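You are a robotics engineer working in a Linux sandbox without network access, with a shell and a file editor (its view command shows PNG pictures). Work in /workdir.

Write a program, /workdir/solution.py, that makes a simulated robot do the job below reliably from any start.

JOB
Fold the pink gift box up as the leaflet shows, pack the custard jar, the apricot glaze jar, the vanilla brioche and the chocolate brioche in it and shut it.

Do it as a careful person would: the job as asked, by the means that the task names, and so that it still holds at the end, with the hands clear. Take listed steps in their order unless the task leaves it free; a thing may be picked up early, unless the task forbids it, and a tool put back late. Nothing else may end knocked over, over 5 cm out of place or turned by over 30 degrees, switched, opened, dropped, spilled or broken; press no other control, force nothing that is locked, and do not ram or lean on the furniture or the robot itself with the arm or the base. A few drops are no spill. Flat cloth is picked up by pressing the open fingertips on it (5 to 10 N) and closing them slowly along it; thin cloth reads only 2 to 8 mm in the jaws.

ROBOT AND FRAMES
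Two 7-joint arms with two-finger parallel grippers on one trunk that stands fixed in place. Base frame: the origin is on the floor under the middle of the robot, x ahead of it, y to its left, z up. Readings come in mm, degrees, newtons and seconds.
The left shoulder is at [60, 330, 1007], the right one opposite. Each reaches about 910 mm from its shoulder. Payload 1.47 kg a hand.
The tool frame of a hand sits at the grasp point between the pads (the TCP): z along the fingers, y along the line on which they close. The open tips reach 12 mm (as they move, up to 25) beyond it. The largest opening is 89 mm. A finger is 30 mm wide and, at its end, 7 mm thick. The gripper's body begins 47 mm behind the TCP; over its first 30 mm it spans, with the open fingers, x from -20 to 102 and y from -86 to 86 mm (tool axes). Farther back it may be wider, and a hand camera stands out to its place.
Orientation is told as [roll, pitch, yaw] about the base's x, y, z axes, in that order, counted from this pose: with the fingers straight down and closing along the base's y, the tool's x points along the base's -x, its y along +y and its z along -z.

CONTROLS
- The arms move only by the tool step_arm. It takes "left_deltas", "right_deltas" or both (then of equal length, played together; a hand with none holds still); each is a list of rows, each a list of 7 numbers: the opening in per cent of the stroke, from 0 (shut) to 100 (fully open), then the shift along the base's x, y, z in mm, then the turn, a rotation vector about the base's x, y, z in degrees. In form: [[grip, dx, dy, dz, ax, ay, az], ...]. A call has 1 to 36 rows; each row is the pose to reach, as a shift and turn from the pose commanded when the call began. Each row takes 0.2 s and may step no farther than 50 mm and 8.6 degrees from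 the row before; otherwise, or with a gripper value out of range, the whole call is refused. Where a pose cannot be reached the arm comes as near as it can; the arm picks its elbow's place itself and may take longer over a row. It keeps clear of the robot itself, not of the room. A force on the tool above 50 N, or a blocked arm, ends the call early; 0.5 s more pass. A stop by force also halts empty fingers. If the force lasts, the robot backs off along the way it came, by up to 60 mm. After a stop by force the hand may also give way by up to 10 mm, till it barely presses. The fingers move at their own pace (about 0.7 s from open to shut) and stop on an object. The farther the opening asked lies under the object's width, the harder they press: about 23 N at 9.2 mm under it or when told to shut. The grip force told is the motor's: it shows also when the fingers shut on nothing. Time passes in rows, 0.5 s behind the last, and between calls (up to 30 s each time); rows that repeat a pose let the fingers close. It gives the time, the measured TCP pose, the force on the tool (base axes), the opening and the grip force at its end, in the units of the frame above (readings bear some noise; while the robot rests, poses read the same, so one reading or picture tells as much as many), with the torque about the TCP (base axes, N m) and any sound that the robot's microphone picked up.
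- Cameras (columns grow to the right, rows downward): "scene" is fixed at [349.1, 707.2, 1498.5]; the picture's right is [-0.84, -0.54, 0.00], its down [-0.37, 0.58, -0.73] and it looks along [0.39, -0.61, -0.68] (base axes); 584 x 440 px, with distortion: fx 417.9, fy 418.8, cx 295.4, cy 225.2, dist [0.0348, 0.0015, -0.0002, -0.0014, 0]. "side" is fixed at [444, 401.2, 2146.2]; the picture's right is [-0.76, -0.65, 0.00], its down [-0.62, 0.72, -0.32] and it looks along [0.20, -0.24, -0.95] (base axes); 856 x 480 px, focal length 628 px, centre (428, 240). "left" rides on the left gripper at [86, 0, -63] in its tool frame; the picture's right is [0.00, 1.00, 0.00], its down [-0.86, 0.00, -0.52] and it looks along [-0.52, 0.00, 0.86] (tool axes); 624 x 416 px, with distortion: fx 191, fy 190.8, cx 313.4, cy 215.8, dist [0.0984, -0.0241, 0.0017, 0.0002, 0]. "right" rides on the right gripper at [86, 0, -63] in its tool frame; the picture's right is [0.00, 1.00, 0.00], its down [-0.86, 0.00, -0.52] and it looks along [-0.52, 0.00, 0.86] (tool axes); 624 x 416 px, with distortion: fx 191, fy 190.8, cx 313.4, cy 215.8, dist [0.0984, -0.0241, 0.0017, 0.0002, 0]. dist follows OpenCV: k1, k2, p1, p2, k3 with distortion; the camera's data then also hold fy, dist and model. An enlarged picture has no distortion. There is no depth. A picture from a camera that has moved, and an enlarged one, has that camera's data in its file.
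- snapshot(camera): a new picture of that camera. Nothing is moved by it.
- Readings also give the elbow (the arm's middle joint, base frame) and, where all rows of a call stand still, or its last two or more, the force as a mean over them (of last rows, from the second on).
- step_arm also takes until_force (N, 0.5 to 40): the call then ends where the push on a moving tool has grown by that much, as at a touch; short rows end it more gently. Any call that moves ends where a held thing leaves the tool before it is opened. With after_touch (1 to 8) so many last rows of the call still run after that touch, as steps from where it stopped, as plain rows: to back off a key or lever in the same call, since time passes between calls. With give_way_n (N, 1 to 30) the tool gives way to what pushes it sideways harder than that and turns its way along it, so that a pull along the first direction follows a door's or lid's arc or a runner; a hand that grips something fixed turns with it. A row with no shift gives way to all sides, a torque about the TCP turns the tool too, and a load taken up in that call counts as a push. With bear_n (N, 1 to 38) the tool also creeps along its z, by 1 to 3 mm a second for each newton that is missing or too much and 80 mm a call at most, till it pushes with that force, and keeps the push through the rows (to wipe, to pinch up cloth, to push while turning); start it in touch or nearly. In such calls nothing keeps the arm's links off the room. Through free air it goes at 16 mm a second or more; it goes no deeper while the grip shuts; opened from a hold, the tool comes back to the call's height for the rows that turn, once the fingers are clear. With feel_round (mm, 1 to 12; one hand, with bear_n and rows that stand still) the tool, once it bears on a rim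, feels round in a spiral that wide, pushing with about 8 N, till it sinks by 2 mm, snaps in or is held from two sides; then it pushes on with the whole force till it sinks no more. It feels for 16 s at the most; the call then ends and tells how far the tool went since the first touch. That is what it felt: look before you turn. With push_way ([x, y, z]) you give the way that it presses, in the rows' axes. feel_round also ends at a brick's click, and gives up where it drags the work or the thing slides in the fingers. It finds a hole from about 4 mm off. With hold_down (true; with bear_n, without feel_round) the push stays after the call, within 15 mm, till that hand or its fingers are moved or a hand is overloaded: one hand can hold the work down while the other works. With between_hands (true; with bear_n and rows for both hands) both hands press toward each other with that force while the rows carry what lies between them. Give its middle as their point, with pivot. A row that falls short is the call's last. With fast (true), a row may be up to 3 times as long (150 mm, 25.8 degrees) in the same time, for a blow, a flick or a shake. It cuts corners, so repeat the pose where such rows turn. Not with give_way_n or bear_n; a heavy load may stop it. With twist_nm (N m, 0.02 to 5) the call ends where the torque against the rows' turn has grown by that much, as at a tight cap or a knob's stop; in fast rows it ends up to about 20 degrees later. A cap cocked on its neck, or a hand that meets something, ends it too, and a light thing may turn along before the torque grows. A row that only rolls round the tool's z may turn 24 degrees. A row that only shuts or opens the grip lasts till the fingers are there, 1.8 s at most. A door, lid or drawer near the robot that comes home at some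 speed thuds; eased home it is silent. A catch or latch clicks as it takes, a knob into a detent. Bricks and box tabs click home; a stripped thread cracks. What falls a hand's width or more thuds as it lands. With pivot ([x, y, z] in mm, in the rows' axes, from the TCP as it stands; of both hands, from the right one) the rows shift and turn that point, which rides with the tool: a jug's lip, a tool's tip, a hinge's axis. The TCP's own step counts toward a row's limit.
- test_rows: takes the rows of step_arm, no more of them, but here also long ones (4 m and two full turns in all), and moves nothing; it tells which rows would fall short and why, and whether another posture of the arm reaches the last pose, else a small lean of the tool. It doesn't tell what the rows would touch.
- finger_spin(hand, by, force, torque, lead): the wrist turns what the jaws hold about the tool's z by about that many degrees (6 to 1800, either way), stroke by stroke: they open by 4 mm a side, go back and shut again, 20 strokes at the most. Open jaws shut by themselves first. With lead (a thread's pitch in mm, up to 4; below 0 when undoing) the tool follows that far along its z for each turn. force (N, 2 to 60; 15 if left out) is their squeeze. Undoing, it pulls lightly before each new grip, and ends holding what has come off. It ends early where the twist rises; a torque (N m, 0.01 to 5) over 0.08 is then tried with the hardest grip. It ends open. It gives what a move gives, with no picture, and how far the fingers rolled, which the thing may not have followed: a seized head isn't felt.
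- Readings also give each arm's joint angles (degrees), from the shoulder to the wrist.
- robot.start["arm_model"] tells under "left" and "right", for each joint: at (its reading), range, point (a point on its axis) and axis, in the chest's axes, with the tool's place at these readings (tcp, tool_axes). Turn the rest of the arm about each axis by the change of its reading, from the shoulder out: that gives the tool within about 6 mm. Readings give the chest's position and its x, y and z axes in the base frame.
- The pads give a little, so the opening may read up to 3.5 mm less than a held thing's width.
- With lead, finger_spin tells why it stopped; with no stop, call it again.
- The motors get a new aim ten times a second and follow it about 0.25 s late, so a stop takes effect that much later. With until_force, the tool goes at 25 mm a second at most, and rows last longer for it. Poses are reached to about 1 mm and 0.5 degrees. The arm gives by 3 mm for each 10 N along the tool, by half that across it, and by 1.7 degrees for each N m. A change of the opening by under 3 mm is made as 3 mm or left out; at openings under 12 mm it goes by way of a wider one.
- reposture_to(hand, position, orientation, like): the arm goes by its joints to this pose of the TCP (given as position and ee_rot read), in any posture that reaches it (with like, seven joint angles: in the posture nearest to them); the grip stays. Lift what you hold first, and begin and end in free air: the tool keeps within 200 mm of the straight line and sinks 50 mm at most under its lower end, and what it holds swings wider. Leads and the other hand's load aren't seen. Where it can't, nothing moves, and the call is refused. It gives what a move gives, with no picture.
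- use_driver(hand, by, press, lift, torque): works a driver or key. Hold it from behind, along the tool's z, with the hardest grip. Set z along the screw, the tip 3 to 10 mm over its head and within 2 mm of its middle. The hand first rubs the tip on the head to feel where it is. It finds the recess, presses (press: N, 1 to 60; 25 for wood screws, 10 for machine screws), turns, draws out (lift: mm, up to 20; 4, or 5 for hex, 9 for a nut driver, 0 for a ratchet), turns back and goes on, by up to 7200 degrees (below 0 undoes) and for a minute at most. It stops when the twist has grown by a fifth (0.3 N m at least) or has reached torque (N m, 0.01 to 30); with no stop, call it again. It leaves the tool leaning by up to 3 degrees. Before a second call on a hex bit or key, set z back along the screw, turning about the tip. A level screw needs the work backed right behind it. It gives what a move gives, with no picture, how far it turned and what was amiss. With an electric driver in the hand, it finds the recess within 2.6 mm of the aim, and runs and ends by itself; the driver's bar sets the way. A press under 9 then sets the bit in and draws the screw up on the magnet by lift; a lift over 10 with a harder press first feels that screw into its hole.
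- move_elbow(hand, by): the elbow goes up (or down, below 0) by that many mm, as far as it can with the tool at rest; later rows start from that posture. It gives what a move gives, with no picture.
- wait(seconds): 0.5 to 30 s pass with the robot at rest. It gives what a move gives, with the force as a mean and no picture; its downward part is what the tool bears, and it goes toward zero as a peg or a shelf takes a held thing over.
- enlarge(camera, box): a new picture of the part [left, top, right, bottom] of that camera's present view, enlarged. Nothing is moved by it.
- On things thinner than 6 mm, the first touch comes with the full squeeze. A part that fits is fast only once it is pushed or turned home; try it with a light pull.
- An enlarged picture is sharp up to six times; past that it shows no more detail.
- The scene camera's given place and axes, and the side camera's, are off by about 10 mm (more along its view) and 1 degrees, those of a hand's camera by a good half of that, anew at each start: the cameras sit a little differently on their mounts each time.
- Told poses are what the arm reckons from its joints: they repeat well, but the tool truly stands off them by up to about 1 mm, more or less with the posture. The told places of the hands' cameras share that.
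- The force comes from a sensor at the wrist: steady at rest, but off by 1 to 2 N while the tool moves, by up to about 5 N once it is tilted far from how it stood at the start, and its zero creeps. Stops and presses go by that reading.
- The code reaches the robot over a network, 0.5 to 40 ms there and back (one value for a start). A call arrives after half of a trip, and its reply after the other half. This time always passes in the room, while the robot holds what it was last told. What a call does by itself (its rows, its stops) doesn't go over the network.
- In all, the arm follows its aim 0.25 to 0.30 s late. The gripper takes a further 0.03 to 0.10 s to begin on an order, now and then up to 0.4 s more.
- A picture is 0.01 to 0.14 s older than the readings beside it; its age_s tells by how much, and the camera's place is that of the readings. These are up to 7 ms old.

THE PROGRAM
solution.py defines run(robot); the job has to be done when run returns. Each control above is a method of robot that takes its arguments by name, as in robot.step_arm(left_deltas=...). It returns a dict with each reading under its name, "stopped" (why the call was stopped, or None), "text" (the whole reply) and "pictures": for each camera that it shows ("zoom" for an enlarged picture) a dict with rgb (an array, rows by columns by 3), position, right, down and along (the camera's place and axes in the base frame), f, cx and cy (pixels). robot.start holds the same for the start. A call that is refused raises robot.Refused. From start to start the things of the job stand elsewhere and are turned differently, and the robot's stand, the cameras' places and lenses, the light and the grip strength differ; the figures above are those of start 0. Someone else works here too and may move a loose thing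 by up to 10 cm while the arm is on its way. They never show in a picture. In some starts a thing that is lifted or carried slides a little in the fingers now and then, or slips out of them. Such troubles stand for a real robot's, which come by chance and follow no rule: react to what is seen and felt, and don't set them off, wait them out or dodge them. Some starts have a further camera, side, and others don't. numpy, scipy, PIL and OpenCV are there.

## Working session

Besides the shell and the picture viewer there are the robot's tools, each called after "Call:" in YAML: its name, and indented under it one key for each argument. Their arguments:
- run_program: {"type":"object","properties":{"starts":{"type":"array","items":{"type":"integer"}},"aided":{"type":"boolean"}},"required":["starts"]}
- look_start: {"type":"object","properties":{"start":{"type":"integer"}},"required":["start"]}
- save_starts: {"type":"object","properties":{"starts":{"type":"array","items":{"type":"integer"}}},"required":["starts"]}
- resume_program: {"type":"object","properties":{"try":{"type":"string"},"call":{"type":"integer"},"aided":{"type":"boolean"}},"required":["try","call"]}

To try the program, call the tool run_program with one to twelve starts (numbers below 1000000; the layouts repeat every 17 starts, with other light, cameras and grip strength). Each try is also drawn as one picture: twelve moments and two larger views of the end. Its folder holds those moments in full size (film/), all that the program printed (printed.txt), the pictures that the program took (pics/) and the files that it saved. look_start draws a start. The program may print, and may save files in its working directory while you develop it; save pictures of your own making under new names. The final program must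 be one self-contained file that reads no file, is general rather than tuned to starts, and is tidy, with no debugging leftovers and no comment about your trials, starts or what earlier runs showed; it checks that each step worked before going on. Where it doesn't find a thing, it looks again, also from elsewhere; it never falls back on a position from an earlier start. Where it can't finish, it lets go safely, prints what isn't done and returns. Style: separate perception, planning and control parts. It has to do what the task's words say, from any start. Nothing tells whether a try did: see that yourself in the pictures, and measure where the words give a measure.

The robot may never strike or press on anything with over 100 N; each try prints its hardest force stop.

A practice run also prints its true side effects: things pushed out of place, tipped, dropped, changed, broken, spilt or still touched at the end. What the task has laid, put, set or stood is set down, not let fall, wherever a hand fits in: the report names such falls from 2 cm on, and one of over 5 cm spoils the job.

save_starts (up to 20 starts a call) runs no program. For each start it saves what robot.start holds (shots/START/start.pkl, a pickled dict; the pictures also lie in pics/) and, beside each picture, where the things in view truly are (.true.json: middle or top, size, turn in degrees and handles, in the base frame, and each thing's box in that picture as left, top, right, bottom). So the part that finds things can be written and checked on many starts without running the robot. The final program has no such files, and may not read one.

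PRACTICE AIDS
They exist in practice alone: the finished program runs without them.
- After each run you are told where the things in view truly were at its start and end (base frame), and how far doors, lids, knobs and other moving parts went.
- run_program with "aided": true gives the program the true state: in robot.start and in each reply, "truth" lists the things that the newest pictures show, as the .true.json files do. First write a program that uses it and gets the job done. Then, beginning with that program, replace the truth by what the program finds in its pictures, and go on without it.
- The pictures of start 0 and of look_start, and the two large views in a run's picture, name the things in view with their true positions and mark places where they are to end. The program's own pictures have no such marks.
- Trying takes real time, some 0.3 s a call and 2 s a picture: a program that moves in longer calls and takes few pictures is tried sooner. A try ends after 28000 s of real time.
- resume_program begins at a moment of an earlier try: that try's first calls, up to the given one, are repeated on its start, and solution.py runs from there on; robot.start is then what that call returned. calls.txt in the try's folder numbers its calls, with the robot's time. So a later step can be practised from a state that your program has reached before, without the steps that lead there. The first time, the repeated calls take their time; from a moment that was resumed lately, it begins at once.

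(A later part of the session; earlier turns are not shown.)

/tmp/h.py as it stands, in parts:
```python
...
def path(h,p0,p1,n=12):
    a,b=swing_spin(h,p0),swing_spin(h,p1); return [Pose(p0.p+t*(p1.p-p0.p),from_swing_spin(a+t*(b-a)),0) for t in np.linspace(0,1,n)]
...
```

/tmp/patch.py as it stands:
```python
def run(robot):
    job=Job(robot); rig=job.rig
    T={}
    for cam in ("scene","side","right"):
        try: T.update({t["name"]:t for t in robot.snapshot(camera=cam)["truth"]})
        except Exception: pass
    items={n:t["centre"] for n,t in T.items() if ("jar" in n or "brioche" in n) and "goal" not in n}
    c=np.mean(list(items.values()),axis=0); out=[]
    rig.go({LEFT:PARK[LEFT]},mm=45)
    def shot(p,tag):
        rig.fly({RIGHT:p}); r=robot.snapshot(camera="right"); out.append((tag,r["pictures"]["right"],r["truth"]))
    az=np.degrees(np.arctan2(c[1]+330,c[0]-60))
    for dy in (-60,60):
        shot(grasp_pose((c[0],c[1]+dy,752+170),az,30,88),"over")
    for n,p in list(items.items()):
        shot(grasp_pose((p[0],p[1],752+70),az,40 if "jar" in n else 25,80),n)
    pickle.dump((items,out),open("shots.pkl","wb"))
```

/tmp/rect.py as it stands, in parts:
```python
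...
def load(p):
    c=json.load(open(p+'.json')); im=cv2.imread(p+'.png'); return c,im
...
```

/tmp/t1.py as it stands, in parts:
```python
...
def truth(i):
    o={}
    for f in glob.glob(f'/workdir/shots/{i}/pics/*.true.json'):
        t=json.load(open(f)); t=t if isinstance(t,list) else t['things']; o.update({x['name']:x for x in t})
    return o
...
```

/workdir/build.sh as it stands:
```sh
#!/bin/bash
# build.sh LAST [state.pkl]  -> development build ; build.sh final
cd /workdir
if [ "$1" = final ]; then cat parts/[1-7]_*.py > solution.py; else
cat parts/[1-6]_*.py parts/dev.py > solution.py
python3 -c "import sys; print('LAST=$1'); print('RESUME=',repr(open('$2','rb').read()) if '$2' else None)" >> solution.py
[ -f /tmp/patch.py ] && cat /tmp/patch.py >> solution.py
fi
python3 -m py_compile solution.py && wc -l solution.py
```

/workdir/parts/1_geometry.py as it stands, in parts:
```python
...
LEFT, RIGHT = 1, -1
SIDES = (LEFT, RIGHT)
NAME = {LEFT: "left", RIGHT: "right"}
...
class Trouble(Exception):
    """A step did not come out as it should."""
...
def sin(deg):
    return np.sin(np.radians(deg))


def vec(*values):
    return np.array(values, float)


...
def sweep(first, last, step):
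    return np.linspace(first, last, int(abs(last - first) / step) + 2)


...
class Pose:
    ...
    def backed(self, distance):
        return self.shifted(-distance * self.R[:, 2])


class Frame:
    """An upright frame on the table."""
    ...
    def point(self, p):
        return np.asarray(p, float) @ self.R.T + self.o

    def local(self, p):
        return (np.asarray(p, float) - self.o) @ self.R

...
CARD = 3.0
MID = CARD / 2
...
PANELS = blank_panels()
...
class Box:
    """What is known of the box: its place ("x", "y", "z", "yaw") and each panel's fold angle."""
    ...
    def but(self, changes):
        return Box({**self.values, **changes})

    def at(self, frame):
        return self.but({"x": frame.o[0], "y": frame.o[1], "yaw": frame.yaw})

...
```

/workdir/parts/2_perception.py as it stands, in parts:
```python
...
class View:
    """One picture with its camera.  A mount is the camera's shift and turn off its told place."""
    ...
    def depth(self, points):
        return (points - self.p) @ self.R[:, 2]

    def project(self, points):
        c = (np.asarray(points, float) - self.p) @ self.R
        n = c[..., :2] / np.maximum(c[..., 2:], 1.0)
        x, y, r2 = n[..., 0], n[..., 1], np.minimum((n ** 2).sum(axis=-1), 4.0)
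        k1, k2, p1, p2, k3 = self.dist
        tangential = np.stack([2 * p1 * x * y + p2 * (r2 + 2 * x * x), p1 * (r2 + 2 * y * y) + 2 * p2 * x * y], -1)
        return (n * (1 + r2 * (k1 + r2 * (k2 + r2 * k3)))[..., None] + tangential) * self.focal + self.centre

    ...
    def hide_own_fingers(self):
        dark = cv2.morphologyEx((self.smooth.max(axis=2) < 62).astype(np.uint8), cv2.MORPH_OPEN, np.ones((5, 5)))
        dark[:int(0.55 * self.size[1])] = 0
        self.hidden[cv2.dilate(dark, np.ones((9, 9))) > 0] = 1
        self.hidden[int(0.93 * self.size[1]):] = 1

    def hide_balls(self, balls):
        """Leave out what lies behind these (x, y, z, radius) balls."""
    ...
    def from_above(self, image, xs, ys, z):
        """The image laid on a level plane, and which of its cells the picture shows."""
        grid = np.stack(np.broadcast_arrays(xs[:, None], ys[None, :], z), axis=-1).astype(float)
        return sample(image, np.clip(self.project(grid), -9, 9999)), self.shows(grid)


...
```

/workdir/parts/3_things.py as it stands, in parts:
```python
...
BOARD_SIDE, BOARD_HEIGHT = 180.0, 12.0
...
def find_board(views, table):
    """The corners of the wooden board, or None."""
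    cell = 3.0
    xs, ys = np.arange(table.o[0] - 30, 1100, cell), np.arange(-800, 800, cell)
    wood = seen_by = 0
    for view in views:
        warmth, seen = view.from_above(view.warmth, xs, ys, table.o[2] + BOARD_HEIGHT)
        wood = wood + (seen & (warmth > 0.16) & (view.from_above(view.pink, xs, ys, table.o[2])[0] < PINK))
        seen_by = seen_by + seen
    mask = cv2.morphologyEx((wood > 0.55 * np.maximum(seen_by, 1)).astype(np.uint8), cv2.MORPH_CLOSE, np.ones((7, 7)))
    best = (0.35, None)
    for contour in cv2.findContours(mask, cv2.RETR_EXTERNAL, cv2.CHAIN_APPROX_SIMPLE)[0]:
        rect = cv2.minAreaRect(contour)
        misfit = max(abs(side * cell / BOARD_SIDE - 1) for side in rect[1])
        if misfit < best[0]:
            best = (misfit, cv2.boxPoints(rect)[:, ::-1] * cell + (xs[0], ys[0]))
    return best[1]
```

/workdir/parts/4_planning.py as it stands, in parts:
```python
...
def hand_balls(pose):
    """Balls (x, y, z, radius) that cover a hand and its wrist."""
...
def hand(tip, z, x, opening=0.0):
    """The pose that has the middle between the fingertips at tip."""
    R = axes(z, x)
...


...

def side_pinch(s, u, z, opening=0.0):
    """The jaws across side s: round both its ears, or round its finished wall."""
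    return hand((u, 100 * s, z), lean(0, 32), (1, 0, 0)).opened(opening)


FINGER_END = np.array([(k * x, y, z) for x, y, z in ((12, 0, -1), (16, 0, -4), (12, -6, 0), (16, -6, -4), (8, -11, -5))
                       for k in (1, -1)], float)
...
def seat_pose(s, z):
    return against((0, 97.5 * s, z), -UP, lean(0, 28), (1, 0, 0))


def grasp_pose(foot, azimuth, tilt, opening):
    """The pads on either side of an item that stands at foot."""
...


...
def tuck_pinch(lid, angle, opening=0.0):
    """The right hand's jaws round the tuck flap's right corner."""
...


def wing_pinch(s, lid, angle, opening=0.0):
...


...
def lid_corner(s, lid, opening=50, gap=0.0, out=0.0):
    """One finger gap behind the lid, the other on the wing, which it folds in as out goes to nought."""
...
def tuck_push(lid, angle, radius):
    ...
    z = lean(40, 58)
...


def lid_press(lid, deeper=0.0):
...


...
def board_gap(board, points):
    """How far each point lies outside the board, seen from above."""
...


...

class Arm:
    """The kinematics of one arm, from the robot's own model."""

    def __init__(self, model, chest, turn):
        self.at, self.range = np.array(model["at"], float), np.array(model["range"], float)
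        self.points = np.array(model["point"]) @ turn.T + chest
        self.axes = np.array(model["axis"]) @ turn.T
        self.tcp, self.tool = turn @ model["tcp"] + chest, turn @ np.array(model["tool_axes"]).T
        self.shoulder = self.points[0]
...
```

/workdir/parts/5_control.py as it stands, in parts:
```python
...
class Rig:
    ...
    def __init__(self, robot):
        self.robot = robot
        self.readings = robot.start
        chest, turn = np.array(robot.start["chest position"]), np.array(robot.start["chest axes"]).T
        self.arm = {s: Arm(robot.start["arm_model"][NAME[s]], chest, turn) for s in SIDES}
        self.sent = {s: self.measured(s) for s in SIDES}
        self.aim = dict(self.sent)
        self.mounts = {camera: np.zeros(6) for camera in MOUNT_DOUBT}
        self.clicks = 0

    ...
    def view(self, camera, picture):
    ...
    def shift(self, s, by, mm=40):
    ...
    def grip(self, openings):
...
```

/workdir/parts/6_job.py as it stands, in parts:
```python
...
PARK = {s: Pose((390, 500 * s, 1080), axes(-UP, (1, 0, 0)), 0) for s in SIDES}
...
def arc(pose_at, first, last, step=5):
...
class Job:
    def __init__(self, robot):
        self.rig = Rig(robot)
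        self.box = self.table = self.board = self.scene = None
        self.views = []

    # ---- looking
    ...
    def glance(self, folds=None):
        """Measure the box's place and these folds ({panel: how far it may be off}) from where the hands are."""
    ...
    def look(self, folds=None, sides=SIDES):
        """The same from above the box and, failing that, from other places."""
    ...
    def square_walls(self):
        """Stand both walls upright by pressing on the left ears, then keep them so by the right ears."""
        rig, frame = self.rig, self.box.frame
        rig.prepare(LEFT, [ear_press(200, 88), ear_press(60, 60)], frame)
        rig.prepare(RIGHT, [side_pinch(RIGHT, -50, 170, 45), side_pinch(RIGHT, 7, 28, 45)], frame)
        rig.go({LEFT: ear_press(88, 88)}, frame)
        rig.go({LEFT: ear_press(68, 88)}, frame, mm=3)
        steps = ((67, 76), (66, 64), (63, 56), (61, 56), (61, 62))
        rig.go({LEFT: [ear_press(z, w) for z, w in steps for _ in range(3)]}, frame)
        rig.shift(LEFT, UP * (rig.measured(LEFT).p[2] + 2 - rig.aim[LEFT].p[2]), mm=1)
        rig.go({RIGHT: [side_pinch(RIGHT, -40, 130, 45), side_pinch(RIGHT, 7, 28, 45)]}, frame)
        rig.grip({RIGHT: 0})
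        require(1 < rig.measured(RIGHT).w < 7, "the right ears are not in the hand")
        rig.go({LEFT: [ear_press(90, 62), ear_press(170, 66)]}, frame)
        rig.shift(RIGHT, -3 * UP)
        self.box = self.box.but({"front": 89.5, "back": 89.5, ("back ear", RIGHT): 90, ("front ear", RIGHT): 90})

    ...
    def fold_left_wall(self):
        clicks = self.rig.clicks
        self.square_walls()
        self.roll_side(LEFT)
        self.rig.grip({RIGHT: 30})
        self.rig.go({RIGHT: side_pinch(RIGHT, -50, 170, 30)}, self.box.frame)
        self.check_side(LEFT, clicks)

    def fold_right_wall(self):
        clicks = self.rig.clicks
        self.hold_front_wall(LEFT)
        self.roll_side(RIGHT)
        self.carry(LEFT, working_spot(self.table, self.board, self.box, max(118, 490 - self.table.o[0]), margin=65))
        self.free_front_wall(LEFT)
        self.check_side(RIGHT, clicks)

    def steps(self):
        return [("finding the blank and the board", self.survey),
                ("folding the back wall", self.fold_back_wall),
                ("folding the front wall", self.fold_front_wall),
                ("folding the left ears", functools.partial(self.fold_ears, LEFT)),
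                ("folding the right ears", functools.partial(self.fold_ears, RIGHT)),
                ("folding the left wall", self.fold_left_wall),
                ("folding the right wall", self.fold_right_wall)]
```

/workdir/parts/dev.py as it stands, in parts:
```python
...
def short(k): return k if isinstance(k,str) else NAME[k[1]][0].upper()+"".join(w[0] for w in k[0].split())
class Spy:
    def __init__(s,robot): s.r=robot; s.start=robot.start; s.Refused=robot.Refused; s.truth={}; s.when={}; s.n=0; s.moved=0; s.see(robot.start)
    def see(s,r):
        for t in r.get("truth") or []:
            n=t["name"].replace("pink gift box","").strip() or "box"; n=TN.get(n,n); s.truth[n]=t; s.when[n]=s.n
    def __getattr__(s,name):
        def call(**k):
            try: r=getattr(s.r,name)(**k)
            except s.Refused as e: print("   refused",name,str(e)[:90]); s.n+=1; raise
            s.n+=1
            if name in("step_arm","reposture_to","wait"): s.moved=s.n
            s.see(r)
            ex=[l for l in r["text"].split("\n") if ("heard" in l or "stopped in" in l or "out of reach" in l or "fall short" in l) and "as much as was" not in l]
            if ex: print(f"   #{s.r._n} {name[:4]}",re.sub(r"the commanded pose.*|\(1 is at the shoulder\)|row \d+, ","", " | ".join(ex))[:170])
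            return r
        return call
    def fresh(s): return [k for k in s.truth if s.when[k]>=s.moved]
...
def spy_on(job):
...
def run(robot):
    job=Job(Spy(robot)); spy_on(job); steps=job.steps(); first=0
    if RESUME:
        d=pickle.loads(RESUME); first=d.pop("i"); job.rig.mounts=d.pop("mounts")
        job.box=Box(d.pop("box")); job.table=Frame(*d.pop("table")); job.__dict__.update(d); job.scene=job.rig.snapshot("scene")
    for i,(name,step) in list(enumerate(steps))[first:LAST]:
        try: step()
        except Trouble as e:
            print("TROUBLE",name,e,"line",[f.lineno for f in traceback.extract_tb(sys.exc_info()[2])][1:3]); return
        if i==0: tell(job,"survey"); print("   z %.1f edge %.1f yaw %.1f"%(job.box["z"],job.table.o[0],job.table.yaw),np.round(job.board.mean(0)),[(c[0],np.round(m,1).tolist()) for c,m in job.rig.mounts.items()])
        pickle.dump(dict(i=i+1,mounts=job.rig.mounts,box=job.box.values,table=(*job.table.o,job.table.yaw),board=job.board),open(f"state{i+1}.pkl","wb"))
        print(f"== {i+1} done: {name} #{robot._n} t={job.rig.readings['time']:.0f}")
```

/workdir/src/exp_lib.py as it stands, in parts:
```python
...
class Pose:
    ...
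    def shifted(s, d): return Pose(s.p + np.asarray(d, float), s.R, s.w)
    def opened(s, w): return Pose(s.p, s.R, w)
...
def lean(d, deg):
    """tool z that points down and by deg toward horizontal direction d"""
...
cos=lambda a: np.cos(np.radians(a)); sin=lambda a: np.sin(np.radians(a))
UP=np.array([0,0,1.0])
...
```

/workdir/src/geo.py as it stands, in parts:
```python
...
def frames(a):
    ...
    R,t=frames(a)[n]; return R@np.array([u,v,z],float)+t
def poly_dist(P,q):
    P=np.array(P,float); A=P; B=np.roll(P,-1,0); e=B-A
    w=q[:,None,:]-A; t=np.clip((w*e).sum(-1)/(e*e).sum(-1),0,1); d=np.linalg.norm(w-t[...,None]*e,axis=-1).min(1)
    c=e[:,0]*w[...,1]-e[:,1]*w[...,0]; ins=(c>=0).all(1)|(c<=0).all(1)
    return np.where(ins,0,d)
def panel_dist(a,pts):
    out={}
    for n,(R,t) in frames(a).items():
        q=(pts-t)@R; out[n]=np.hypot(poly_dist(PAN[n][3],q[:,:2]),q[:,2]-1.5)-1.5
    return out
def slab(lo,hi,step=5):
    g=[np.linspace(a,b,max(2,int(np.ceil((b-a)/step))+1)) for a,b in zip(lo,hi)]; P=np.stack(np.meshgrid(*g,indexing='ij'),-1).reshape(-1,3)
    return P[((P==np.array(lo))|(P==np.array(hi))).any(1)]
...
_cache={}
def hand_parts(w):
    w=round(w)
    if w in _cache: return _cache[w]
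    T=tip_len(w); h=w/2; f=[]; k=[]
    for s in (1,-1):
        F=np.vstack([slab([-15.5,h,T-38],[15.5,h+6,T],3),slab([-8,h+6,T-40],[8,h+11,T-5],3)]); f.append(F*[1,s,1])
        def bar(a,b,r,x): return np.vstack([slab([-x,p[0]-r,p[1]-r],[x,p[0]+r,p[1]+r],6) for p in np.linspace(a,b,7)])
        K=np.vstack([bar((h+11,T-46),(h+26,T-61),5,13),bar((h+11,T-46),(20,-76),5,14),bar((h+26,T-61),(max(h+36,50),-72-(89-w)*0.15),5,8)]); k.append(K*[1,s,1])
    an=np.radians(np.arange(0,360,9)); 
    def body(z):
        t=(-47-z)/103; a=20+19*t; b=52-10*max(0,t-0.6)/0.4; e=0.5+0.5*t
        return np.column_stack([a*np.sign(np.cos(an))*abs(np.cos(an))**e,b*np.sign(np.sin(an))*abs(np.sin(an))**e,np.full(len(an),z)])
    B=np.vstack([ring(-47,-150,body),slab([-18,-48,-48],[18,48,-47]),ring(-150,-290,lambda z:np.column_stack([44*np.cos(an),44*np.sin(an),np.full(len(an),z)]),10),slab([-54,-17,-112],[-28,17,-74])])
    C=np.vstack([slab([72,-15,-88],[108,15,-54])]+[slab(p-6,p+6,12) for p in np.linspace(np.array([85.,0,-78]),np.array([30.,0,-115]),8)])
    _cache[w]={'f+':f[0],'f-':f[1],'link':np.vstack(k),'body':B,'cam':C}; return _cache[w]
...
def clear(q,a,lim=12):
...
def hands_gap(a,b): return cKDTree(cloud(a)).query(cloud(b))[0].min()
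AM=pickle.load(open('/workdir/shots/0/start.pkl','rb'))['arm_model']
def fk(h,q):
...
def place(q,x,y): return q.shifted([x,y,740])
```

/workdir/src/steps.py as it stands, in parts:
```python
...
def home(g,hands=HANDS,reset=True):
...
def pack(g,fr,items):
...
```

```bash
cd /workdir; rm -f /tmp/patch.py; cat >> parts/3_things.py <<'E'


def ramp(values, nought, one):
    return np.clip((values - nought) / (one - nought), 0, 1)


def colours(view):
    """For each colour of the items, how far each pixel has it (0 to 1), judged against the grey table."""
    log = np.log(view.smooth + 4)
    tone = np.stack([log[..., 0] - log[..., 1], log[..., 1] - log[..., 2], log[..., 1]], axis=-1)
    grey = (abs(tone[..., 0]) < 0.12) & (abs(tone[..., 1]) < 0.2) & (view.hidden < 0.1) & (view.light > 100)
    red, yellow, light = np.moveaxis(tone - (np.median(tone[grey], axis=0) if grey.any() else 0), -1, 0)
    rich, orange = ramp(yellow, 0.44, 0.58), ramp(red, 0.27, 0.33)
    return {"white": ramp(light, 0.12, 0.36) * ramp(abs(red), 0.16, 0.1) * ramp(abs(yellow), 0.3, 0.16),
            "gold": rich * (1 - orange), "crust": rich * orange, "cocoa": ramp(yellow, 0.52, 0.36) * ramp(light, 0.3, 0.1)}


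class Item:
    """A thing to pack.  Its marks are (colour, height, ring that has the colour, ring that has not)."""

    def __init__(self, name, width, squeeze, tilt, slot, marks):
        self.name, self.width, self.squeeze, self.tilt, self.slot, self.marks = name, width, squeeze, tilt, slot, marks


def jar(name, lid, v):
    return Item(name, 45, 30, 40, (33, v), [(lid, 44, (0, 21.5), (23.5, 30))])


def brioche(name, topping, v):
    return Item(name, 54, 45, 25, (-22, v), [("crust", 23, (15, 25.5), (28, 34)), (topping, 41, (0, 8), (13, 18))])


ITEMS = [jar("custard jar", "white", 40), jar("apricot glaze jar", "gold", -40),
         brioche("vanilla brioche", "gold", 40), brioche("chocolate brioche", "cocoa", -40)]


def find_item(views, item, near, reach, floors):
    """The foot of the item, standing upright on one of these heights within reach of near, or None."""
    cell, half, best = 1.5, 24, (0.45, None)
    xs, ys = (np.arange(c - reach - half * cell, c + reach + (half + 0.5) * cell, cell) for c in near[:2])
    radius = cell * np.hypot(*np.mgrid[-half:half + 1, -half:half + 1])
    images = [colours(view) for view in views]
    for floor in floors:
        scores = []
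        for colour, height, *rings in item.marks:
            laid = [view.from_above(image[colour], xs, ys, floor + height) for view, image in zip(views, images)]
            votes = sum((value - 0.5) * seen for value, seen in laid) / np.maximum(sum(seen for _, seen in laid), 1)
            inside, outside = ((radius >= low) & (radius <= high) for low, high in rings)
            shape = inside / inside.sum() - outside / outside.sum()
            scores.append(cv2.matchTemplate(votes.astype(np.float32), shape.astype(np.float32), cv2.TM_CCORR))
        score = np.prod(np.maximum(scores, 0), axis=0) ** (1 / len(scores))
        i, j = np.unravel_index(score.argmax(), score.shape)
        if score[i, j] > best[0]:
            best = (score[i, j], vec(xs[i + half], ys[j + half], floor))
    return best[1]
E
sed -i 's/    return best\[1\]$/    return best[1]/' parts/3_things.py
cat > /tmp/t2.py <<'E'
import pickle,numpy as np,cv2,sys,glob,json,time
src=''.join(open(f).read() for f in sorted(glob.glob('/workdir/parts/[1-4]_*.py'))).replace("best = (score[i, j], vec(xs[i + half], ys[j + half], floor))","best = (score[i, j], vec(xs[i + half], ys[j + half], floor)); LOG.append(round(float(score[i,j]),2))")
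LOG=[]; exec(src)
for s in (6,19,45):
    items,out=pickle.load(open(f'/workdir/runs/053_start{s}/shots.pkl','rb')); c=np.mean(list(items.values()),0)
    V={t+str(i)*(t=="over"):View("right",p) for i,(t,p,_) in enumerate(out)}
    for it in ITEMS:
        o=f"{s} {it.name[:8]:8s}"
        for vs,near,r in (([V["over0"],V["over1"]],c,220),([V["over0"]],c,220),([V[it.name]],items[it.name],110)):
            LOG.clear(); t=time.time(); f=find_item(vs,it,np.array(near)+0.3,r,(740,752))
            o+=f" | {None if f is None else np.round(f-items[it.name]+(0,0,22),1)} {LOG}"
        print(o,round(time.time()-t,2))
E
python3 /tmp/t2.py
```

```text
6 custard  | [ 0.8 -1.   0. ] [0.67, 0.85] | [0.8 2.  0. ] [0.9, 0.98] | [-3.2 -0.2  0. ] [0.76, 0.96] 0.02
6 apricot  | [-3.7  1.5  0. ] [0.73, 0.88] | [ -6.7   9.  -12. ] [0.76] | [-3.2 -0.2  0. ] [0.73, 0.95] 0.02
6 vanilla  | [-5.2 -4.   0. ] [0.45, 0.63] | [-3.7  0.5  0. ] [0.63, 0.72] | [-1.7 -1.7  0. ] [0.46, 0.64] 0.03
6 chocolat | [0.8 3.5 0. ] [0.53, 0.69] | [0.8 8.  0. ] [0.66, 0.75] | None [] 0.03
19 custard  | [-2.7 -4.9  0. ] [0.81, 0.95] | [ -1.2   1.1 -12. ] [0.99] | [-3.2 -4.7  0. ] [0.97, 0.98] 0.02
19 apricot  | [-4.7 -4.4  0. ] [0.54, 0.55] | [-4.7 -4.4  0. ] [0.96, 0.98] | [-3.2 -4.7  0. ] [0.93, 0.99] 0.02
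19 vanilla  | [-3.2 -6.4  0. ] [0.63, 0.84] | [-1.7 -4.9  0. ] [0.87, 0.94] | [-4.7 -4.7  0. ] [0.63, 0.85] 0.03
19 chocolat | [-7.2 -3.4  0. ] [0.47] | None [] | None [] 0.03
45 custard  | [  1.3  -1.9 -12. ] [0.97] | [  2.8  -1.9 -12. ] [0.98] | [  2.8  -0.2 -12. ] [0.98] 0.02
45 apricot  | [  0.3   0.1 -12. ] [0.94] | [  0.3  -1.4 -12. ] [0.96] | [  1.3  -0.2 -12. ] [0.99] 0.02
45 vanilla  | [ 1.8 -0.9  0. ] [0.92, 0.93] | [ 1.8 -0.9  0. ] [0.93, 0.94] | [ 1.3 -0.2  0. ] [0.89, 0.93] 0.03
45 chocolat | [  1.3   0.1 -12. ] [0.81] | [ 4.3 -4.4  0. ] [0.76, 0.78] | [ 1.3 -0.2  0. ] [0.52, 0.6] 0.03
```

```bash
cd /workdir; python3 - <<'E'
p='parts/2_perception.py'; s=open(p).read()
s=s.replace('''        dark[:int(0.55 * self.size[1])] = 0
        self.hidden[cv2.dilate(dark, np.ones((9, 9))) > 0] = 1
''','''        dark[:int(0.55 * self.size[1])] = 0
        patches = cv2.connectedComponents(dark)[1]
        dark[~np.isin(patches, patches[int(0.9 * self.size[1]):])] = 0
        self.hidden[cv2.dilate(dark, np.ones((9, 9))) > 0] = 1
''')
open(p,'w').write(s)
p='parts/3_things.py'; s=open(p).read()
a=s.index("def find_item")
s=s[:a]+'''def find_item(views, item, near, reach, floor):
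    """The foot of the item, standing upright at the height floor within reach of near, or None."""
    cell, half, scores = 1.5, 24, []
    xs, ys = (np.arange(c - reach - half * cell, c + reach + (half + 0.5) * cell, cell) for c in near[:2])
    radius = cell * np.hypot(*np.mgrid[-half:half + 1, -half:half + 1])
    for colour, height, *rings in item.marks:
        laid = [view.from_above(colours(view)[colour], xs, ys, floor + height) for view in views]
        votes = sum((value - 0.5) * seen for value, seen in laid) / np.maximum(sum(seen for _, seen in laid), 1)
        inside, outside = ((radius >= low) & (radius <= high) for low, high in rings)
        shape = inside / inside.sum() - outside / outside.sum()
        scores.append(cv2.matchTemplate(votes.astype(np.float32), shape.astype(np.float32), cv2.TM_CCORR))
    score = np.prod(np.maximum(scores, 0), axis=0) ** (1 / len(scores))
    i, j = np.unravel_index(score.argmax(), score.shape)
    return vec(xs[i + half], ys[j + half], floor) if score[i, j] > 0.5 else None
'''
open(p,'w').write(s)

p='parts/4_planning.py'; s=open(p).read()
s=s.replace('''FINGER_END = np.array(''','''def ears_pinch(z, opening=0.0):
    """The right hand's jaws round both right ears, upright enough to leave room for the left hand."""
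    return hand((3, -100, z), lean(0, 12), (-1, 0, 0)).opened(opening)


FINGER_END = np.array(''')
s=s.replace('''def side_pinch(s, u, z, opening=0.0):
    """The jaws across side s: round both its ears, or round its finished wall."""
    return hand((u, 100 * s, z), lean(0, 32), (1, 0, 0)).opened(opening)
''','''def wall_pinch(u, z, opening=0.0):
    """The left hand's jaws round the finished left wall."""
    return hand((u, 99.5, z), lean(0, 32), (1, 0, 0)).opened(opening)
''')
s=s.replace('''class Arm:''','''def grasp_azimuth(item, foot, shoulder, obstacles):
    """From where to take the item: as near the arm's own direction as these points leave room for."""
    plain = np.degrees(np.arctan2(*(foot - shoulder)[1::-1]))

    def cost(turn):
        pose = grasp_pose(foot, plain + turn, item.tilt, item.width + 22)
        balls = np.vstack([hand_balls(pose.shifted(up * UP)) for up in (0, 35, 70)])
        gaps = np.linalg.norm(balls[:, None, :3] - obstacles, axis=2) - balls[:, 3:]
        return abs(turn) / 12 + max(6 - gaps.min(), 0)

    return plain + min(range(-80, 81, 10), key=cost)


def item_points(item, foot):
    turn = np.arange(0, 360, 20)
    rim = np.column_stack([cos(turn), sin(turn), 0 * turn]) * item.width / 2
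    return np.vstack([foot + rim + z * UP for z in (15, 38)])


def box_points(box, step=12):
    """Points spread over all panels."""
    points = []
    for name, (R, t) in box.frames().items():
        outline = np.array(PANELS[name][3], np.float32)
        spans = (sweep(low, high, step) for low, high in zip(outline.min(axis=0), outline.max(axis=0)))
        points += [R @ vec(*p, MID) + t for p in itertools.product(*spans) if cv2.pointPolygonTest(outline, p, False) >= 0]
    return np.array(points)


class Arm:''')
open(p,'w').write(s)

p='parts/6_job.py'; s=open(p).read()
s=s.replace('''rig.prepare(RIGHT, [side_pinch(RIGHT, -50, 170, 45), side_pinch(RIGHT, 7, 28, 45)], frame)''','''rig.prepare(RIGHT, [ears_pinch(170, 45).shifted((-25, 0, 0)), ears_pinch(32, 45)], frame)''')
s=s.replace('''rig.go({RIGHT: [side_pinch(RIGHT, -40, 130, 45), side_pinch(RIGHT, 7, 28, 45)]}, frame)''','''rig.go({RIGHT: [ears_pinch(90, 45).shifted((-15, 0, 0)), ears_pinch(32, 45)]}, frame)''')
s=s.replace('''self.rig.go({RIGHT: side_pinch(RIGHT, -50, 170, 30)}, self.box.frame)''','''self.rig.go({RIGHT: [ears_pinch(80, 30).shifted((-10, 0, 0)), ears_pinch(170, 30).shifted((-40, 0, 0))]}, self.box.frame)''')
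s=s.replace("max(118, 490 - self.table.o[0]), margin=65)","max(118, 490 - self.table.o[0]), margin=85)")
a=s.index("    def steps(self):")
s=s[:a]+'''    # ---- packing

    def locate(self, views, item, near, reach):
        """The item's foot, on the board or else on the table or in the box."""
        foot = find_item(views, item, near, reach, self.box["z"] + BOARD_HEIGHT)
        if foot is None or board_gap(self.board, [foot])[0] > 0:
            foot = find_item(views, item, near, reach, self.box["z"] + 1)
        return foot

    def look_for_items(self, spots):
        """Where the items stand, seen by the right hand from above these spots."""
        views = []
        for spot in spots:
            reach = spot - self.rig.arm[RIGHT].shoulder[:2]
            self.rig.fly({RIGHT: grasp_pose((*spot, self.box["z"] + 200), np.degrees(np.arctan2(*reach[::-1])), 30, 88)})
            views.append(self.rig.snapshot("right"))
        near = np.mean(spots, axis=0)
        feet = {item: self.locate(views, item, near, 200 + abs(spots - near).max()) for item in ITEMS}
        return {item: foot for item, foot in feet.items() if foot is not None}

    def look_into_box(self):
        """Measure the box's place, and tell which items stand in it and where."""
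        self.look({"lid": 5}, [RIGHT])
        frame = self.box.frame
        self.rig.go({RIGHT: grasp_pose((-25, 0, 150), 0, 30, 88)}, frame)
        view = self.rig.snapshot("right")
        feet = {item: find_item([view], item, frame.o, 110, frame.o[2] + CARD) for item in ITEMS}
        self.packed = {item: foot for item, foot in feet.items()
                       if foot is not None and (abs(frame.local(foot)[:2]) < (50, 85)).all()}

    def search_item(self, item):
        """Look for the item over the board and then round about.  Gives the feet of all that show."""
        middle, front = self.board.mean(axis=0), self.box.frame.point((-30, -220, 0))[:2]
        for spots in ([middle], [middle + (60, -70), middle + (-40, 60)], [front, (front + middle) / 2]):
            feet = self.look_for_items(np.array(spots))
            if item in feet:
                return feet
        raise Trouble(f"the {item.name} is not found")

    def pick_up(self, item):
        """Take the item in the right hand, following it if it is moved meanwhile."""
        rig, feet = self.rig, self.search_item(item)
        foot = feet.pop(item)
        obstacles = np.vstack([box_points(self.box)] + [item_points(*other) for other in feet.items()])
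        for _ in range(4):
            azimuth = grasp_azimuth(item, foot, rig.arm[RIGHT].shoulder, obstacles)
            above = grasp_pose(foot + 60 * UP, azimuth, item.tilt, item.width + 22)
            rig.go({RIGHT: [above.shifted(50 * UP), above]})
            before, foot = foot, self.locate([rig.snapshot("right")], item, foot, 120)
            require(foot is not None, f"the {item.name} is no longer where it was")
            if np.linalg.norm(foot - before) < 10:
                break
        rig.go({RIGHT: grasp_pose(foot + 45 * UP, azimuth, item.tilt, item.width + 22)})
        require(rig.feel(RIGHT, -45 * UP, 4) is None, f"the hand cannot get round the {item.name}")
        rig.grip({RIGHT: item.squeeze})
        require(item.holds(rig.measured(RIGHT).w), f"the {item.name} is not in the hand")
        rig.go({RIGHT: rig.aim[RIGHT].shifted(8 * UP)}, mm=4, carrying=True)
        rig.go({RIGHT: grasp_pose((*foot[:2], self.box["z"] + 75), azimuth, item.tilt, item.squeeze)}, mm=25, carrying=True)
        return self.box.frame.local(foot)

    def put_in(self, item, start):
        """Carry the item round the front of the open lid and set it down in its place."""
        rig, frame, (u, v) = self.rig, self.box.frame, item.slot
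        route = [(start[0], min(start[1], -240), 78), (-25, -220, 88), (-25, v, 88), (min(u, 21), v, 80), (u, v, 52), (u, v, 15)]
        rig.go({RIGHT: [grasp_pose(p, 0, item.tilt, item.squeeze) for p in route]}, frame, mm=30, carrying=True)
        require(item.holds(rig.measured(RIGHT).w), f"the {item.name} has slipped from the hand")
        rig.feel(RIGHT, -28 * UP, 2)
        rig.grip({RIGHT: item.width + 9})
        rig.go({RIGHT: [grasp_pose(p, 0, item.tilt, item.width + 9) for p in ((u - 10, v, 55), (-40, v, 110))]}, frame)

    def pack(self, item):
        self.rig.fly({LEFT: PARK[LEFT]})
        if item not in self.packed:
            self.put_in(item, self.pick_up(item))
            self.look_into_box()
        require(item in self.packed, f"the {item.name} does not stand in the box")

    # ---- the lid

    def crease_tuck(self):
        """Fold the tuck flap over in the right hand's jaws while the left hand holds the box."""
        rig = self.rig
        self.look({"lid": 5, "tuck": 10})
        frame, lid, tuck = self.box.frame, self.box["lid"], self.box["tuck"]
        rig.prepare(LEFT, [wall_pinch(-60, 170, 30), wall_pinch(-10, 50, 30)], frame)
        rig.go({LEFT: [wall_pinch(-45, 130, 30), wall_pinch(-10, 50, 30)]}, frame)
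        rig.grip({LEFT: 0})
        require(4 < rig.measured(LEFT).w < 14, "the left wall is not in the hand")
        rig.shift(LEFT, -3 * UP)
        over = arc(lambda a: tuck_pinch(np.interp(a, [0, 60, 140], [lid, -8, -25]), a), tuck, 142, 6)
        back = arc(lambda a: tuck_pinch(np.interp(a, [80, 142], [lid - 2, -25]), a), 142, 80, 7)
        near = tuck_pinch(lid, tuck, 50)
        rig.prepare(RIGHT, [near.backed(90), near] + over, frame)
        rig.go({RIGHT: near}, frame)
        rig.grip({RIGHT: 0})
        require(1 < rig.measured(RIGHT).w < 6, "the tuck flap is not in the hand")
        rig.go({RIGHT: over}, frame, mm=10)
        rig.wait(15)
        rig.go({RIGHT: back}, frame)
        rig.grip({s: 30 for s in SIDES})
        rig.go({RIGHT: back[-1].opened(30).backed(90), LEFT: wall_pinch(-55, 150, 30)}, frame)
        self.box = self.box.but({"tuck": 80})
        self.look({"lid": 8, "tuck": 15})
        require(self.box["tuck"] > 60, "the tuck flap does not stay folded")

    def crease_wings(self):
        """With a wing in each hand, bend the lid forward a little, then fold the wings."""
        rig, frame, lid = self.rig, self.box.frame, self.box["lid"]
        wing = {s: self.box["wing", s] for s in SIDES}
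        bend = {s: arc(lambda a: wing_pinch(s, a, wing[s]).shifted(-1.5 * UP), lid, 30, 6)
                + arc(lambda a: wing_pinch(s, a, wing[s]), 30, 3, 6) for s in SIDES}
        fold = {s: [wing_pinch(s, 3, a) for a in np.linspace(wing[s], 78, 12)]
                + arc(lambda a: wing_pinch(s, np.interp(a, [40, 78], [11, 3]), a), 78, 40) for s in SIDES}
        near = {s: wing_pinch(s, lid, wing[s], 40) for s in SIDES}
        for s in SIDES:
            rig.prepare(s, [near[s].backed(90), near[s]] + bend[s] + fold[s], frame)
        rig.go(near, frame)
        rig.grip({s: 0 for s in SIDES})
        require(all(1 < rig.measured(s).w < 6 for s in SIDES), "a wing is not in the hand")
        rig.go(bend, frame, mm=10)
        rig.go(fold, frame, mm=10)
        rig.grip({s: 25 for s in SIDES})
        rig.go({s: fold[s][-1].opened(25).backed(70) for s in SIDES}, frame)
        self.box = self.box.but({"lid": 11, ("wing", LEFT): 38, ("wing", RIGHT): 38})
        self.look({"lid": 8, "tuck": 5, ("wing", LEFT): 12, ("wing", RIGHT): 12})
        require(min(self.box["wing", s] for s in SIDES) > 22, "a wing does not stay folded")

    def lower_lid(self):
        """Press the wings in and push the lid down till they are between the side walls."""
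        rig, frame, lid = self.rig, self.box.frame, self.box["lid"]
        for s in SIDES:
            beside = lid_corner(s, lid, gap=6, out=80)
            rig.prepare(s, [beside.shifted(50 * UP), beside, lid_corner(s, lid), lid_corner(s, 69)], frame)
        rig.go({s: lid_corner(s, lid, gap=6, out=80) for s in SIDES}, frame)
        rig.go({s: lid_corner(s, lid, gap=6) for s in SIDES}, frame, mm=6)
        rig.go({s: arc(functools.partial(lid_corner, s), lid, 52) for s in SIDES}, frame, mm=8)
        rig.go({s: [lid_corner(s, 52, opening, out=8) for opening in (50, 65, 80)] for s in SIDES}, frame, mm=4)
        rig.go({RIGHT: [lid_corner(RIGHT, 52, 80, 25, out) for out in (12, 110)]}, frame)
        self.box = self.box.at(Frame(*frame.point((-8, 0, 0)), frame.yaw))
        self.box = self.box.but({"lid": 47, ("wing", LEFT): 88, ("wing", RIGHT): 88})

    def shut_lid(self):
        """With the left hand on the lid, steer the tuck flap in behind the front wall and press the lid home."""
        rig = self.rig
        self.lower_lid()
        ready = tuck_push(52, 60, 38)
        rig.go({RIGHT: ready.shifted((-60, -110, 30))}, self.box.frame)
        self.glance({"x": 10, "lid": 8, "tuck": 5})
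        frame = self.box.frame
        rig.go({LEFT: lid_corner(LEFT, 52, 80, out=8), RIGHT: ready.shifted((-20, 0, 0))}, frame, mm=20)
        rig.go({RIGHT: arc(lambda a: tuck_push(52, a, 33), 60, 119, 8)}, frame, mm=8)
        rig.go({LEFT: arc(lambda a: lid_corner(LEFT, a, 80, out=8), 52, 69, 4),
                RIGHT: arc(lambda a: tuck_push(a, 119, np.interp(a, [52, 69], [33, 23])), 52, 69, 4)}, frame, mm=5)
        rig.shift(RIGHT, frame.R @ (-40, -20, 20), mm=10)
        rig.go({RIGHT: [rig.aim[RIGHT].shifted(50 * UP)] + [frame.pose(lid_press(a)) for a in (50, 66)]}, mm=15)
        rig.go({RIGHT: lid_press(74)}, frame, mm=3)
        rig.go({LEFT: [lid_corner(LEFT, 69, 80, 30, 8), lid_corner(LEFT, 69, 80, 60, 100)]}, frame)
        rig.go({RIGHT: arc(lid_press, 74, 85, 3)}, frame, mm=4)
        rig.feel(RIGHT, frame.pose(lid_press(90, 12)).p - rig.aim[RIGHT].p, 15)
        rig.shift(RIGHT, 20 * UP, mm=5)
        rig.shift(RIGHT, 100 * UP)
        self.box = self.box.but({"lid": 89, "tuck": 90})
        self.look({"lid": 20})
        require(self.box["lid"] > 84, "the lid does not stay shut")

'''+s[a:]
s=s.replace('''self.fold_right_wall)]''','''self.fold_right_wall),
                *[(f"packing the {item.name}", functools.partial(self.pack, item)) for item in ITEMS],
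                ("folding the tuck flap", self.crease_tuck),
                ("folding the lid's wings", self.crease_wings),
                ("shutting the lid", self.shut_lid)]''')
s=s.replace("        self.views = []\n","        self.views, self.packed = [], {}\n")
open(p,'w').write(s)
p='parts/3_things.py'; s=open(p).read()
s=s.replace('''name, width, squeeze, tilt, slot, marks

''','''name, width, squeeze, tilt, slot, marks

    def holds(self, opening):
        """Whether jaws that were told to squeeze and read this opening have the item between them."""
        return max(self.squeeze + 1, self.width - 10) < opening < self.width + 3

''',1)
open(p,'w').write(s)
E
cat > dry.py <<'E'
"offline run of the job's motions against the expected box: lists near misses"
import sys,glob,pickle,inspect,numpy as np
sys.path.insert(0,'/workdir/src')
from scipy.spatial import cKDTree
import importlib.util
G={}; exec(open('/workdir/src/exp_lib.py').read(),G); src=open('/workdir/src/geo.py').read(); exec(src[src.index('def poly_dist'):src.index('def panel_dist')]+src[src.index('def slab'):src.index('ID=')],G)
code=''.join(open(f).read() for f in sorted(glob.glob('/workdir/parts/[1-6]_*.py'))); exec(compile(code,'sol','exec'))
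LINES=code.split('\n'); ONLY=sys.argv[1:]; LIM=7
def short(k): return k if isinstance(k,str) else NAME[k[1]][0].upper()+"".join(w[0] for w in k[0].split())
class Fake(Rig):
    def __init__(s):
        st=pickle.load(open('/workdir/shots/0/start.pkl','rb')); s.readings=st
        chest, turn = np.array(st["chest position"]), np.array(st["chest axes"]).T
        s.arm = {k: Arm(st["arm_model"][NAME[k]], chest, turn) for k in SIDES}
        s.sent=dict(PARK); s.aim=dict(PARK); s.clicks=0; s.on=False
    def measured(s,k): return s.sent[k]
    def go(s,paths,frame=None,mm=40,deg=8,carrying=False):
        paths = {k: path if isinstance(path, list) else [path] for k, path in paths.items()}
        paths = {k: [frame.pose(q) if frame else q for q in path] for k, path in paths.items()}
        rows=s.rows(s.sent,paths,12,6); F=job.box.frames(); worst={}
        for row in rows:
            s.sent.update(row); s.aim.update(row)
            if not s.on: continue
            C={}
            for k in SIDES:
                q=s.sent[k]; C[k]=[]
                for part,P in G['hand_parts'](q.w).items():
                    X=P[::2]@q.R.T+q.p; C[k].append(X)
                    if k not in row: continue
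                    part=NAME[k][0]+'.'+('f' if part[0]=='f' else part)
                    for n,(R,t) in F.items():
                        L=(X-t)@R; L=L[abs(L[:,2]-1.5)<LIM+2]
                        if len(L): worst[part,short(n)]=min(worst.get((part,short(n)),99),(np.hypot(G['poly_dist'](PANELS[n][3],L[:,:2]),L[:,2]-1.5)-1.5).min())
                    on=X[X[:,0]>job.table.o[0]]
                    if len(on): worst[part,'table']=min(worst.get((part,'table'),99),on[:,2].min()-740)
            worst['hand','hand']=min(worst.get(('hand','hand'),99),cKDTree(np.vstack(C[1])).query(np.vstack(C[-1]),distance_upper_bound=99)[0].min()-25)
        bad={}
        for (a,b),d in worst.items():
            if d<LIM: bad.setdefault(a,[]).append(f"{b}:{d:.0f}")
        if bad:
            fr=[f for f in inspect.stack() if f.filename=='sol' and isinstance(f.frame.f_locals.get('self'),Job)][0]
            print(f"  {LINES[fr.lineno-1].strip()[:70]:70s}"," | ".join(a+" "+" ".join(b) for a,b in bad.items()))
    def feel(s,k,by,force): s.shift(k,np.array(by)*(0.4 if force>5 or force==2 else 1))
    def wait(s,t): pass
    def fly(s,poses,frame=None): s.go(poses,frame)
    def prepare(s,k,path,frame): s.go({k:path[0]},frame)
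    def snapshot(s,c): return None
require=lambda c,m:None
job=Job.__new__(Job); job.rig=Fake(); job.packed={}
job.table=Frame(440,0,740,0); job.board=np.array([(500,-100),(680,-100),(680,-280),(500,-280.)]); job.box=Box(dict(x=520,y=180,z=740,yaw=0))
job.glance=lambda folds=None:None; job.bring_to_edge=lambda:None
FEET={it:vec(590+a,-190+b,752) for it,(a,b) in zip(ITEMS,((45,45),(-45,-45),(45,-45),(-45,45)))}
job.locate=lambda views,item,near,reach:FEET[item]
find_item=lambda *a:None
AFTER={1:{"lid":0.5,("wing",1):9},2:{"front":79}}
for i,(name,step) in list(enumerate(job.steps()))[1:]:
    job.rig.on=not ONLY or str(i+1) in ONLY
    if job.rig.on: print(i+1,name)
    step(); job.box=job.box.but(AFTER.get(i,{}))
E
time python3 dry.py 4 6
```

```text
4 folding the left ears
  rig.grip({s: 0})                                                       r.f front:-1 | r.link front:4
  rig.go({s: [front_pinch(s, 90.5), front_pinch(s, 90.5).shifted((0, 0,  r.f front:-1 | r.link front:-1
  self.rig.go({s: [f.pose(held.shifted(UP)) for f in path] + [spot.pose( r.f front:-1 | r.link front:0
  rig.go({s: arc(push, first, 142, 8)}, frame, mm=12)                    l.f Lbe:-1
  rig.go({s: arc(push, 142, 60, 8) + [push(60).shifted(out + 40 * UP)]}, l.f Lbe:6
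  rig.go({s: arc(push, first, 142, 8)}, frame, mm=12)                    l.f Lbe:4 Lfe:-1 | l.link Lfe:-1 | l.body Lfe:-1
  rig.go({s: arc(push, 142, 60, 8) + [push(60).shifted(out + 40 * UP)]}, l.f Lbe:5 Lfe:1 | l.link Lfe:2 | l.body Lfe:-1
6 folding the left wall
  rig.go({LEFT: ear_press(68, 88)}, frame, mm=3)                         l.f Lfe:-1 Lbe:-1
  rig.go({LEFT: [ear_press(z, w) for z, w in steps for _ in range(3)]},  l.f Lfe:-1 Lbe:-1
  rig.shift(LEFT, UP * (rig.measured(LEFT).p[2] + 2 - rig.aim[LEFT].p[2] l.f Lfe:-1 Lbe:-1
  rig.grip({RIGHT: 0})                                                   r.f Rfe:0 Rbe:-0 | r.link Rfe:5
  rig.go({LEFT: [ear_press(90, 62), ear_press(170, 66)]}, frame)         l.f Lfe:2 Lbe:4
  rig.shift(RIGHT, -3 * UP)                                              r.f Rfe:0 Rbe:-0 | r.link Rfe:2
  rig.go({s: frame.pose(lift(first).backed(60)), -s: tilted}, deg=3)     r.f Rfe:-1 Rbe:-1 | r.link Rfe:5
  rig.go({-s: held}, deg=3)                                              r.f Rfe:-1 Rbe:-1 | r.link Rfe:6
  rig.go({s: arc(roll, 0, 180)}, frame, mm=8)                            l.f Lfe:-1 Lbe:-1 | l.link Lfe:3
  rig.grip({s: 4})                                                       l.f Lfe:-1 Lbe:-0 | l.link Lfe:-0
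  rig.shift(s, -7 * UP, mm=2)                                            l.f Lfe:-1 Lbe:-1 | l.link Lfe:-1 | l.body front:6
  rig.grip({s: 40})                                                      l.f Lfe:6 | l.body front:6
  rig.go({s: [seat_pose(s, 115), seat_pose(s, 82)]}, frame)              l.cam tuck:-1
  rig.feel(s, -30 * UP, 25)                                              l.cam lid:1 tuck:-1
  rig.go({s: [seat_pose(s, 110), seat_pose(s, 170).shifted((-30, 30 * s, l.cam tuck:-1
real	0m2.512s
user	0m2.556s
sys	0m0.084s
```

```bash
cd /workdir; python3 - <<'E'
p='parts/dev.py'; s=open(p).read()
s=s.replace('''            if ex: print(''','''            if FILM and name in("step_arm","reposture_to") and FILM[0]<=s.k<FILM[1]:
                fr=[f for f in traceback.extract_stack() if f.name not in("call","go","shift","grip","feel","note","fly","prepare","reposture")][-1]
                px=JOB[0].scene.project(JOB[0].box.frame.point(FILM[2])); h=FILM[3]*JOB[0].scene.focal[0]/JOB[0].scene.depth(JOB[0].box.frame.point(FILM[2]))
                s.see(s.r.enlarge(camera="scene",box=[int(max(px[0]-h,0)),int(max(px[1]-h*.75,0)),int(px[0]+h),int(px[1]+h*.75)]))
                if not all(n in s.fresh() for n in FILM[4]): s.see(s.r.snapshot(camera="side" if "side" in s.start["pictures"] else "left"))
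                print(f"   f{s.k} {name[:4]} L{fr.lineno}"," ".join(f"{short(n)}={s.truth[n]['now']:.0f}" for n in FILM[4] if n in s.fresh()),*[np.round(r[h+"_wrist_force"]).astype(int) for h in("left","right")],*[round(r[h+"_opening"]) for h in("left","right")])
            s.k+=name in("step_arm","reposture_to")
            if ex: print(''')
s=s.replace("s.n=0; s.moved=0;","s.n=0; s.k=0; s.moved=0;").replace("class Spy:","FILM=None; JOB=[]\nclass Spy:").replace("spy_on(job); steps","JOB.append(job); spy_on(job); steps")
s=s.replace("#{robot._n} t=","resume {robot._n-1} t=").replace("board=job.board)","board=job.board,pk={i.name:f for i,f in job.packed.items()})")
s=s.replace("job.__dict__.update(d);","pk=d.pop('pk',{}); job.packed={i:pk[i.name] for i in ITEMS if i.name in pk}; job.__dict__.update(d);")
open(p,'w').write(s)
p='parts/4_planning.py'; s=open(p).read()
s=s.replace("-UP, lean(0, 28), (1, 0, 0))","-UP, lean(0, 35), (1, 0, 0))")
open(p,'w').write(s)
E
echo 'FILM=(6,22,(30,100,70),200,["back","lid",("wing",1),("back ear",1),("front ear",1)])' > /tmp/patch.py; ./build.sh 4 runs/052_start1/state3.pkl
```

```text
1725 solution.py
```

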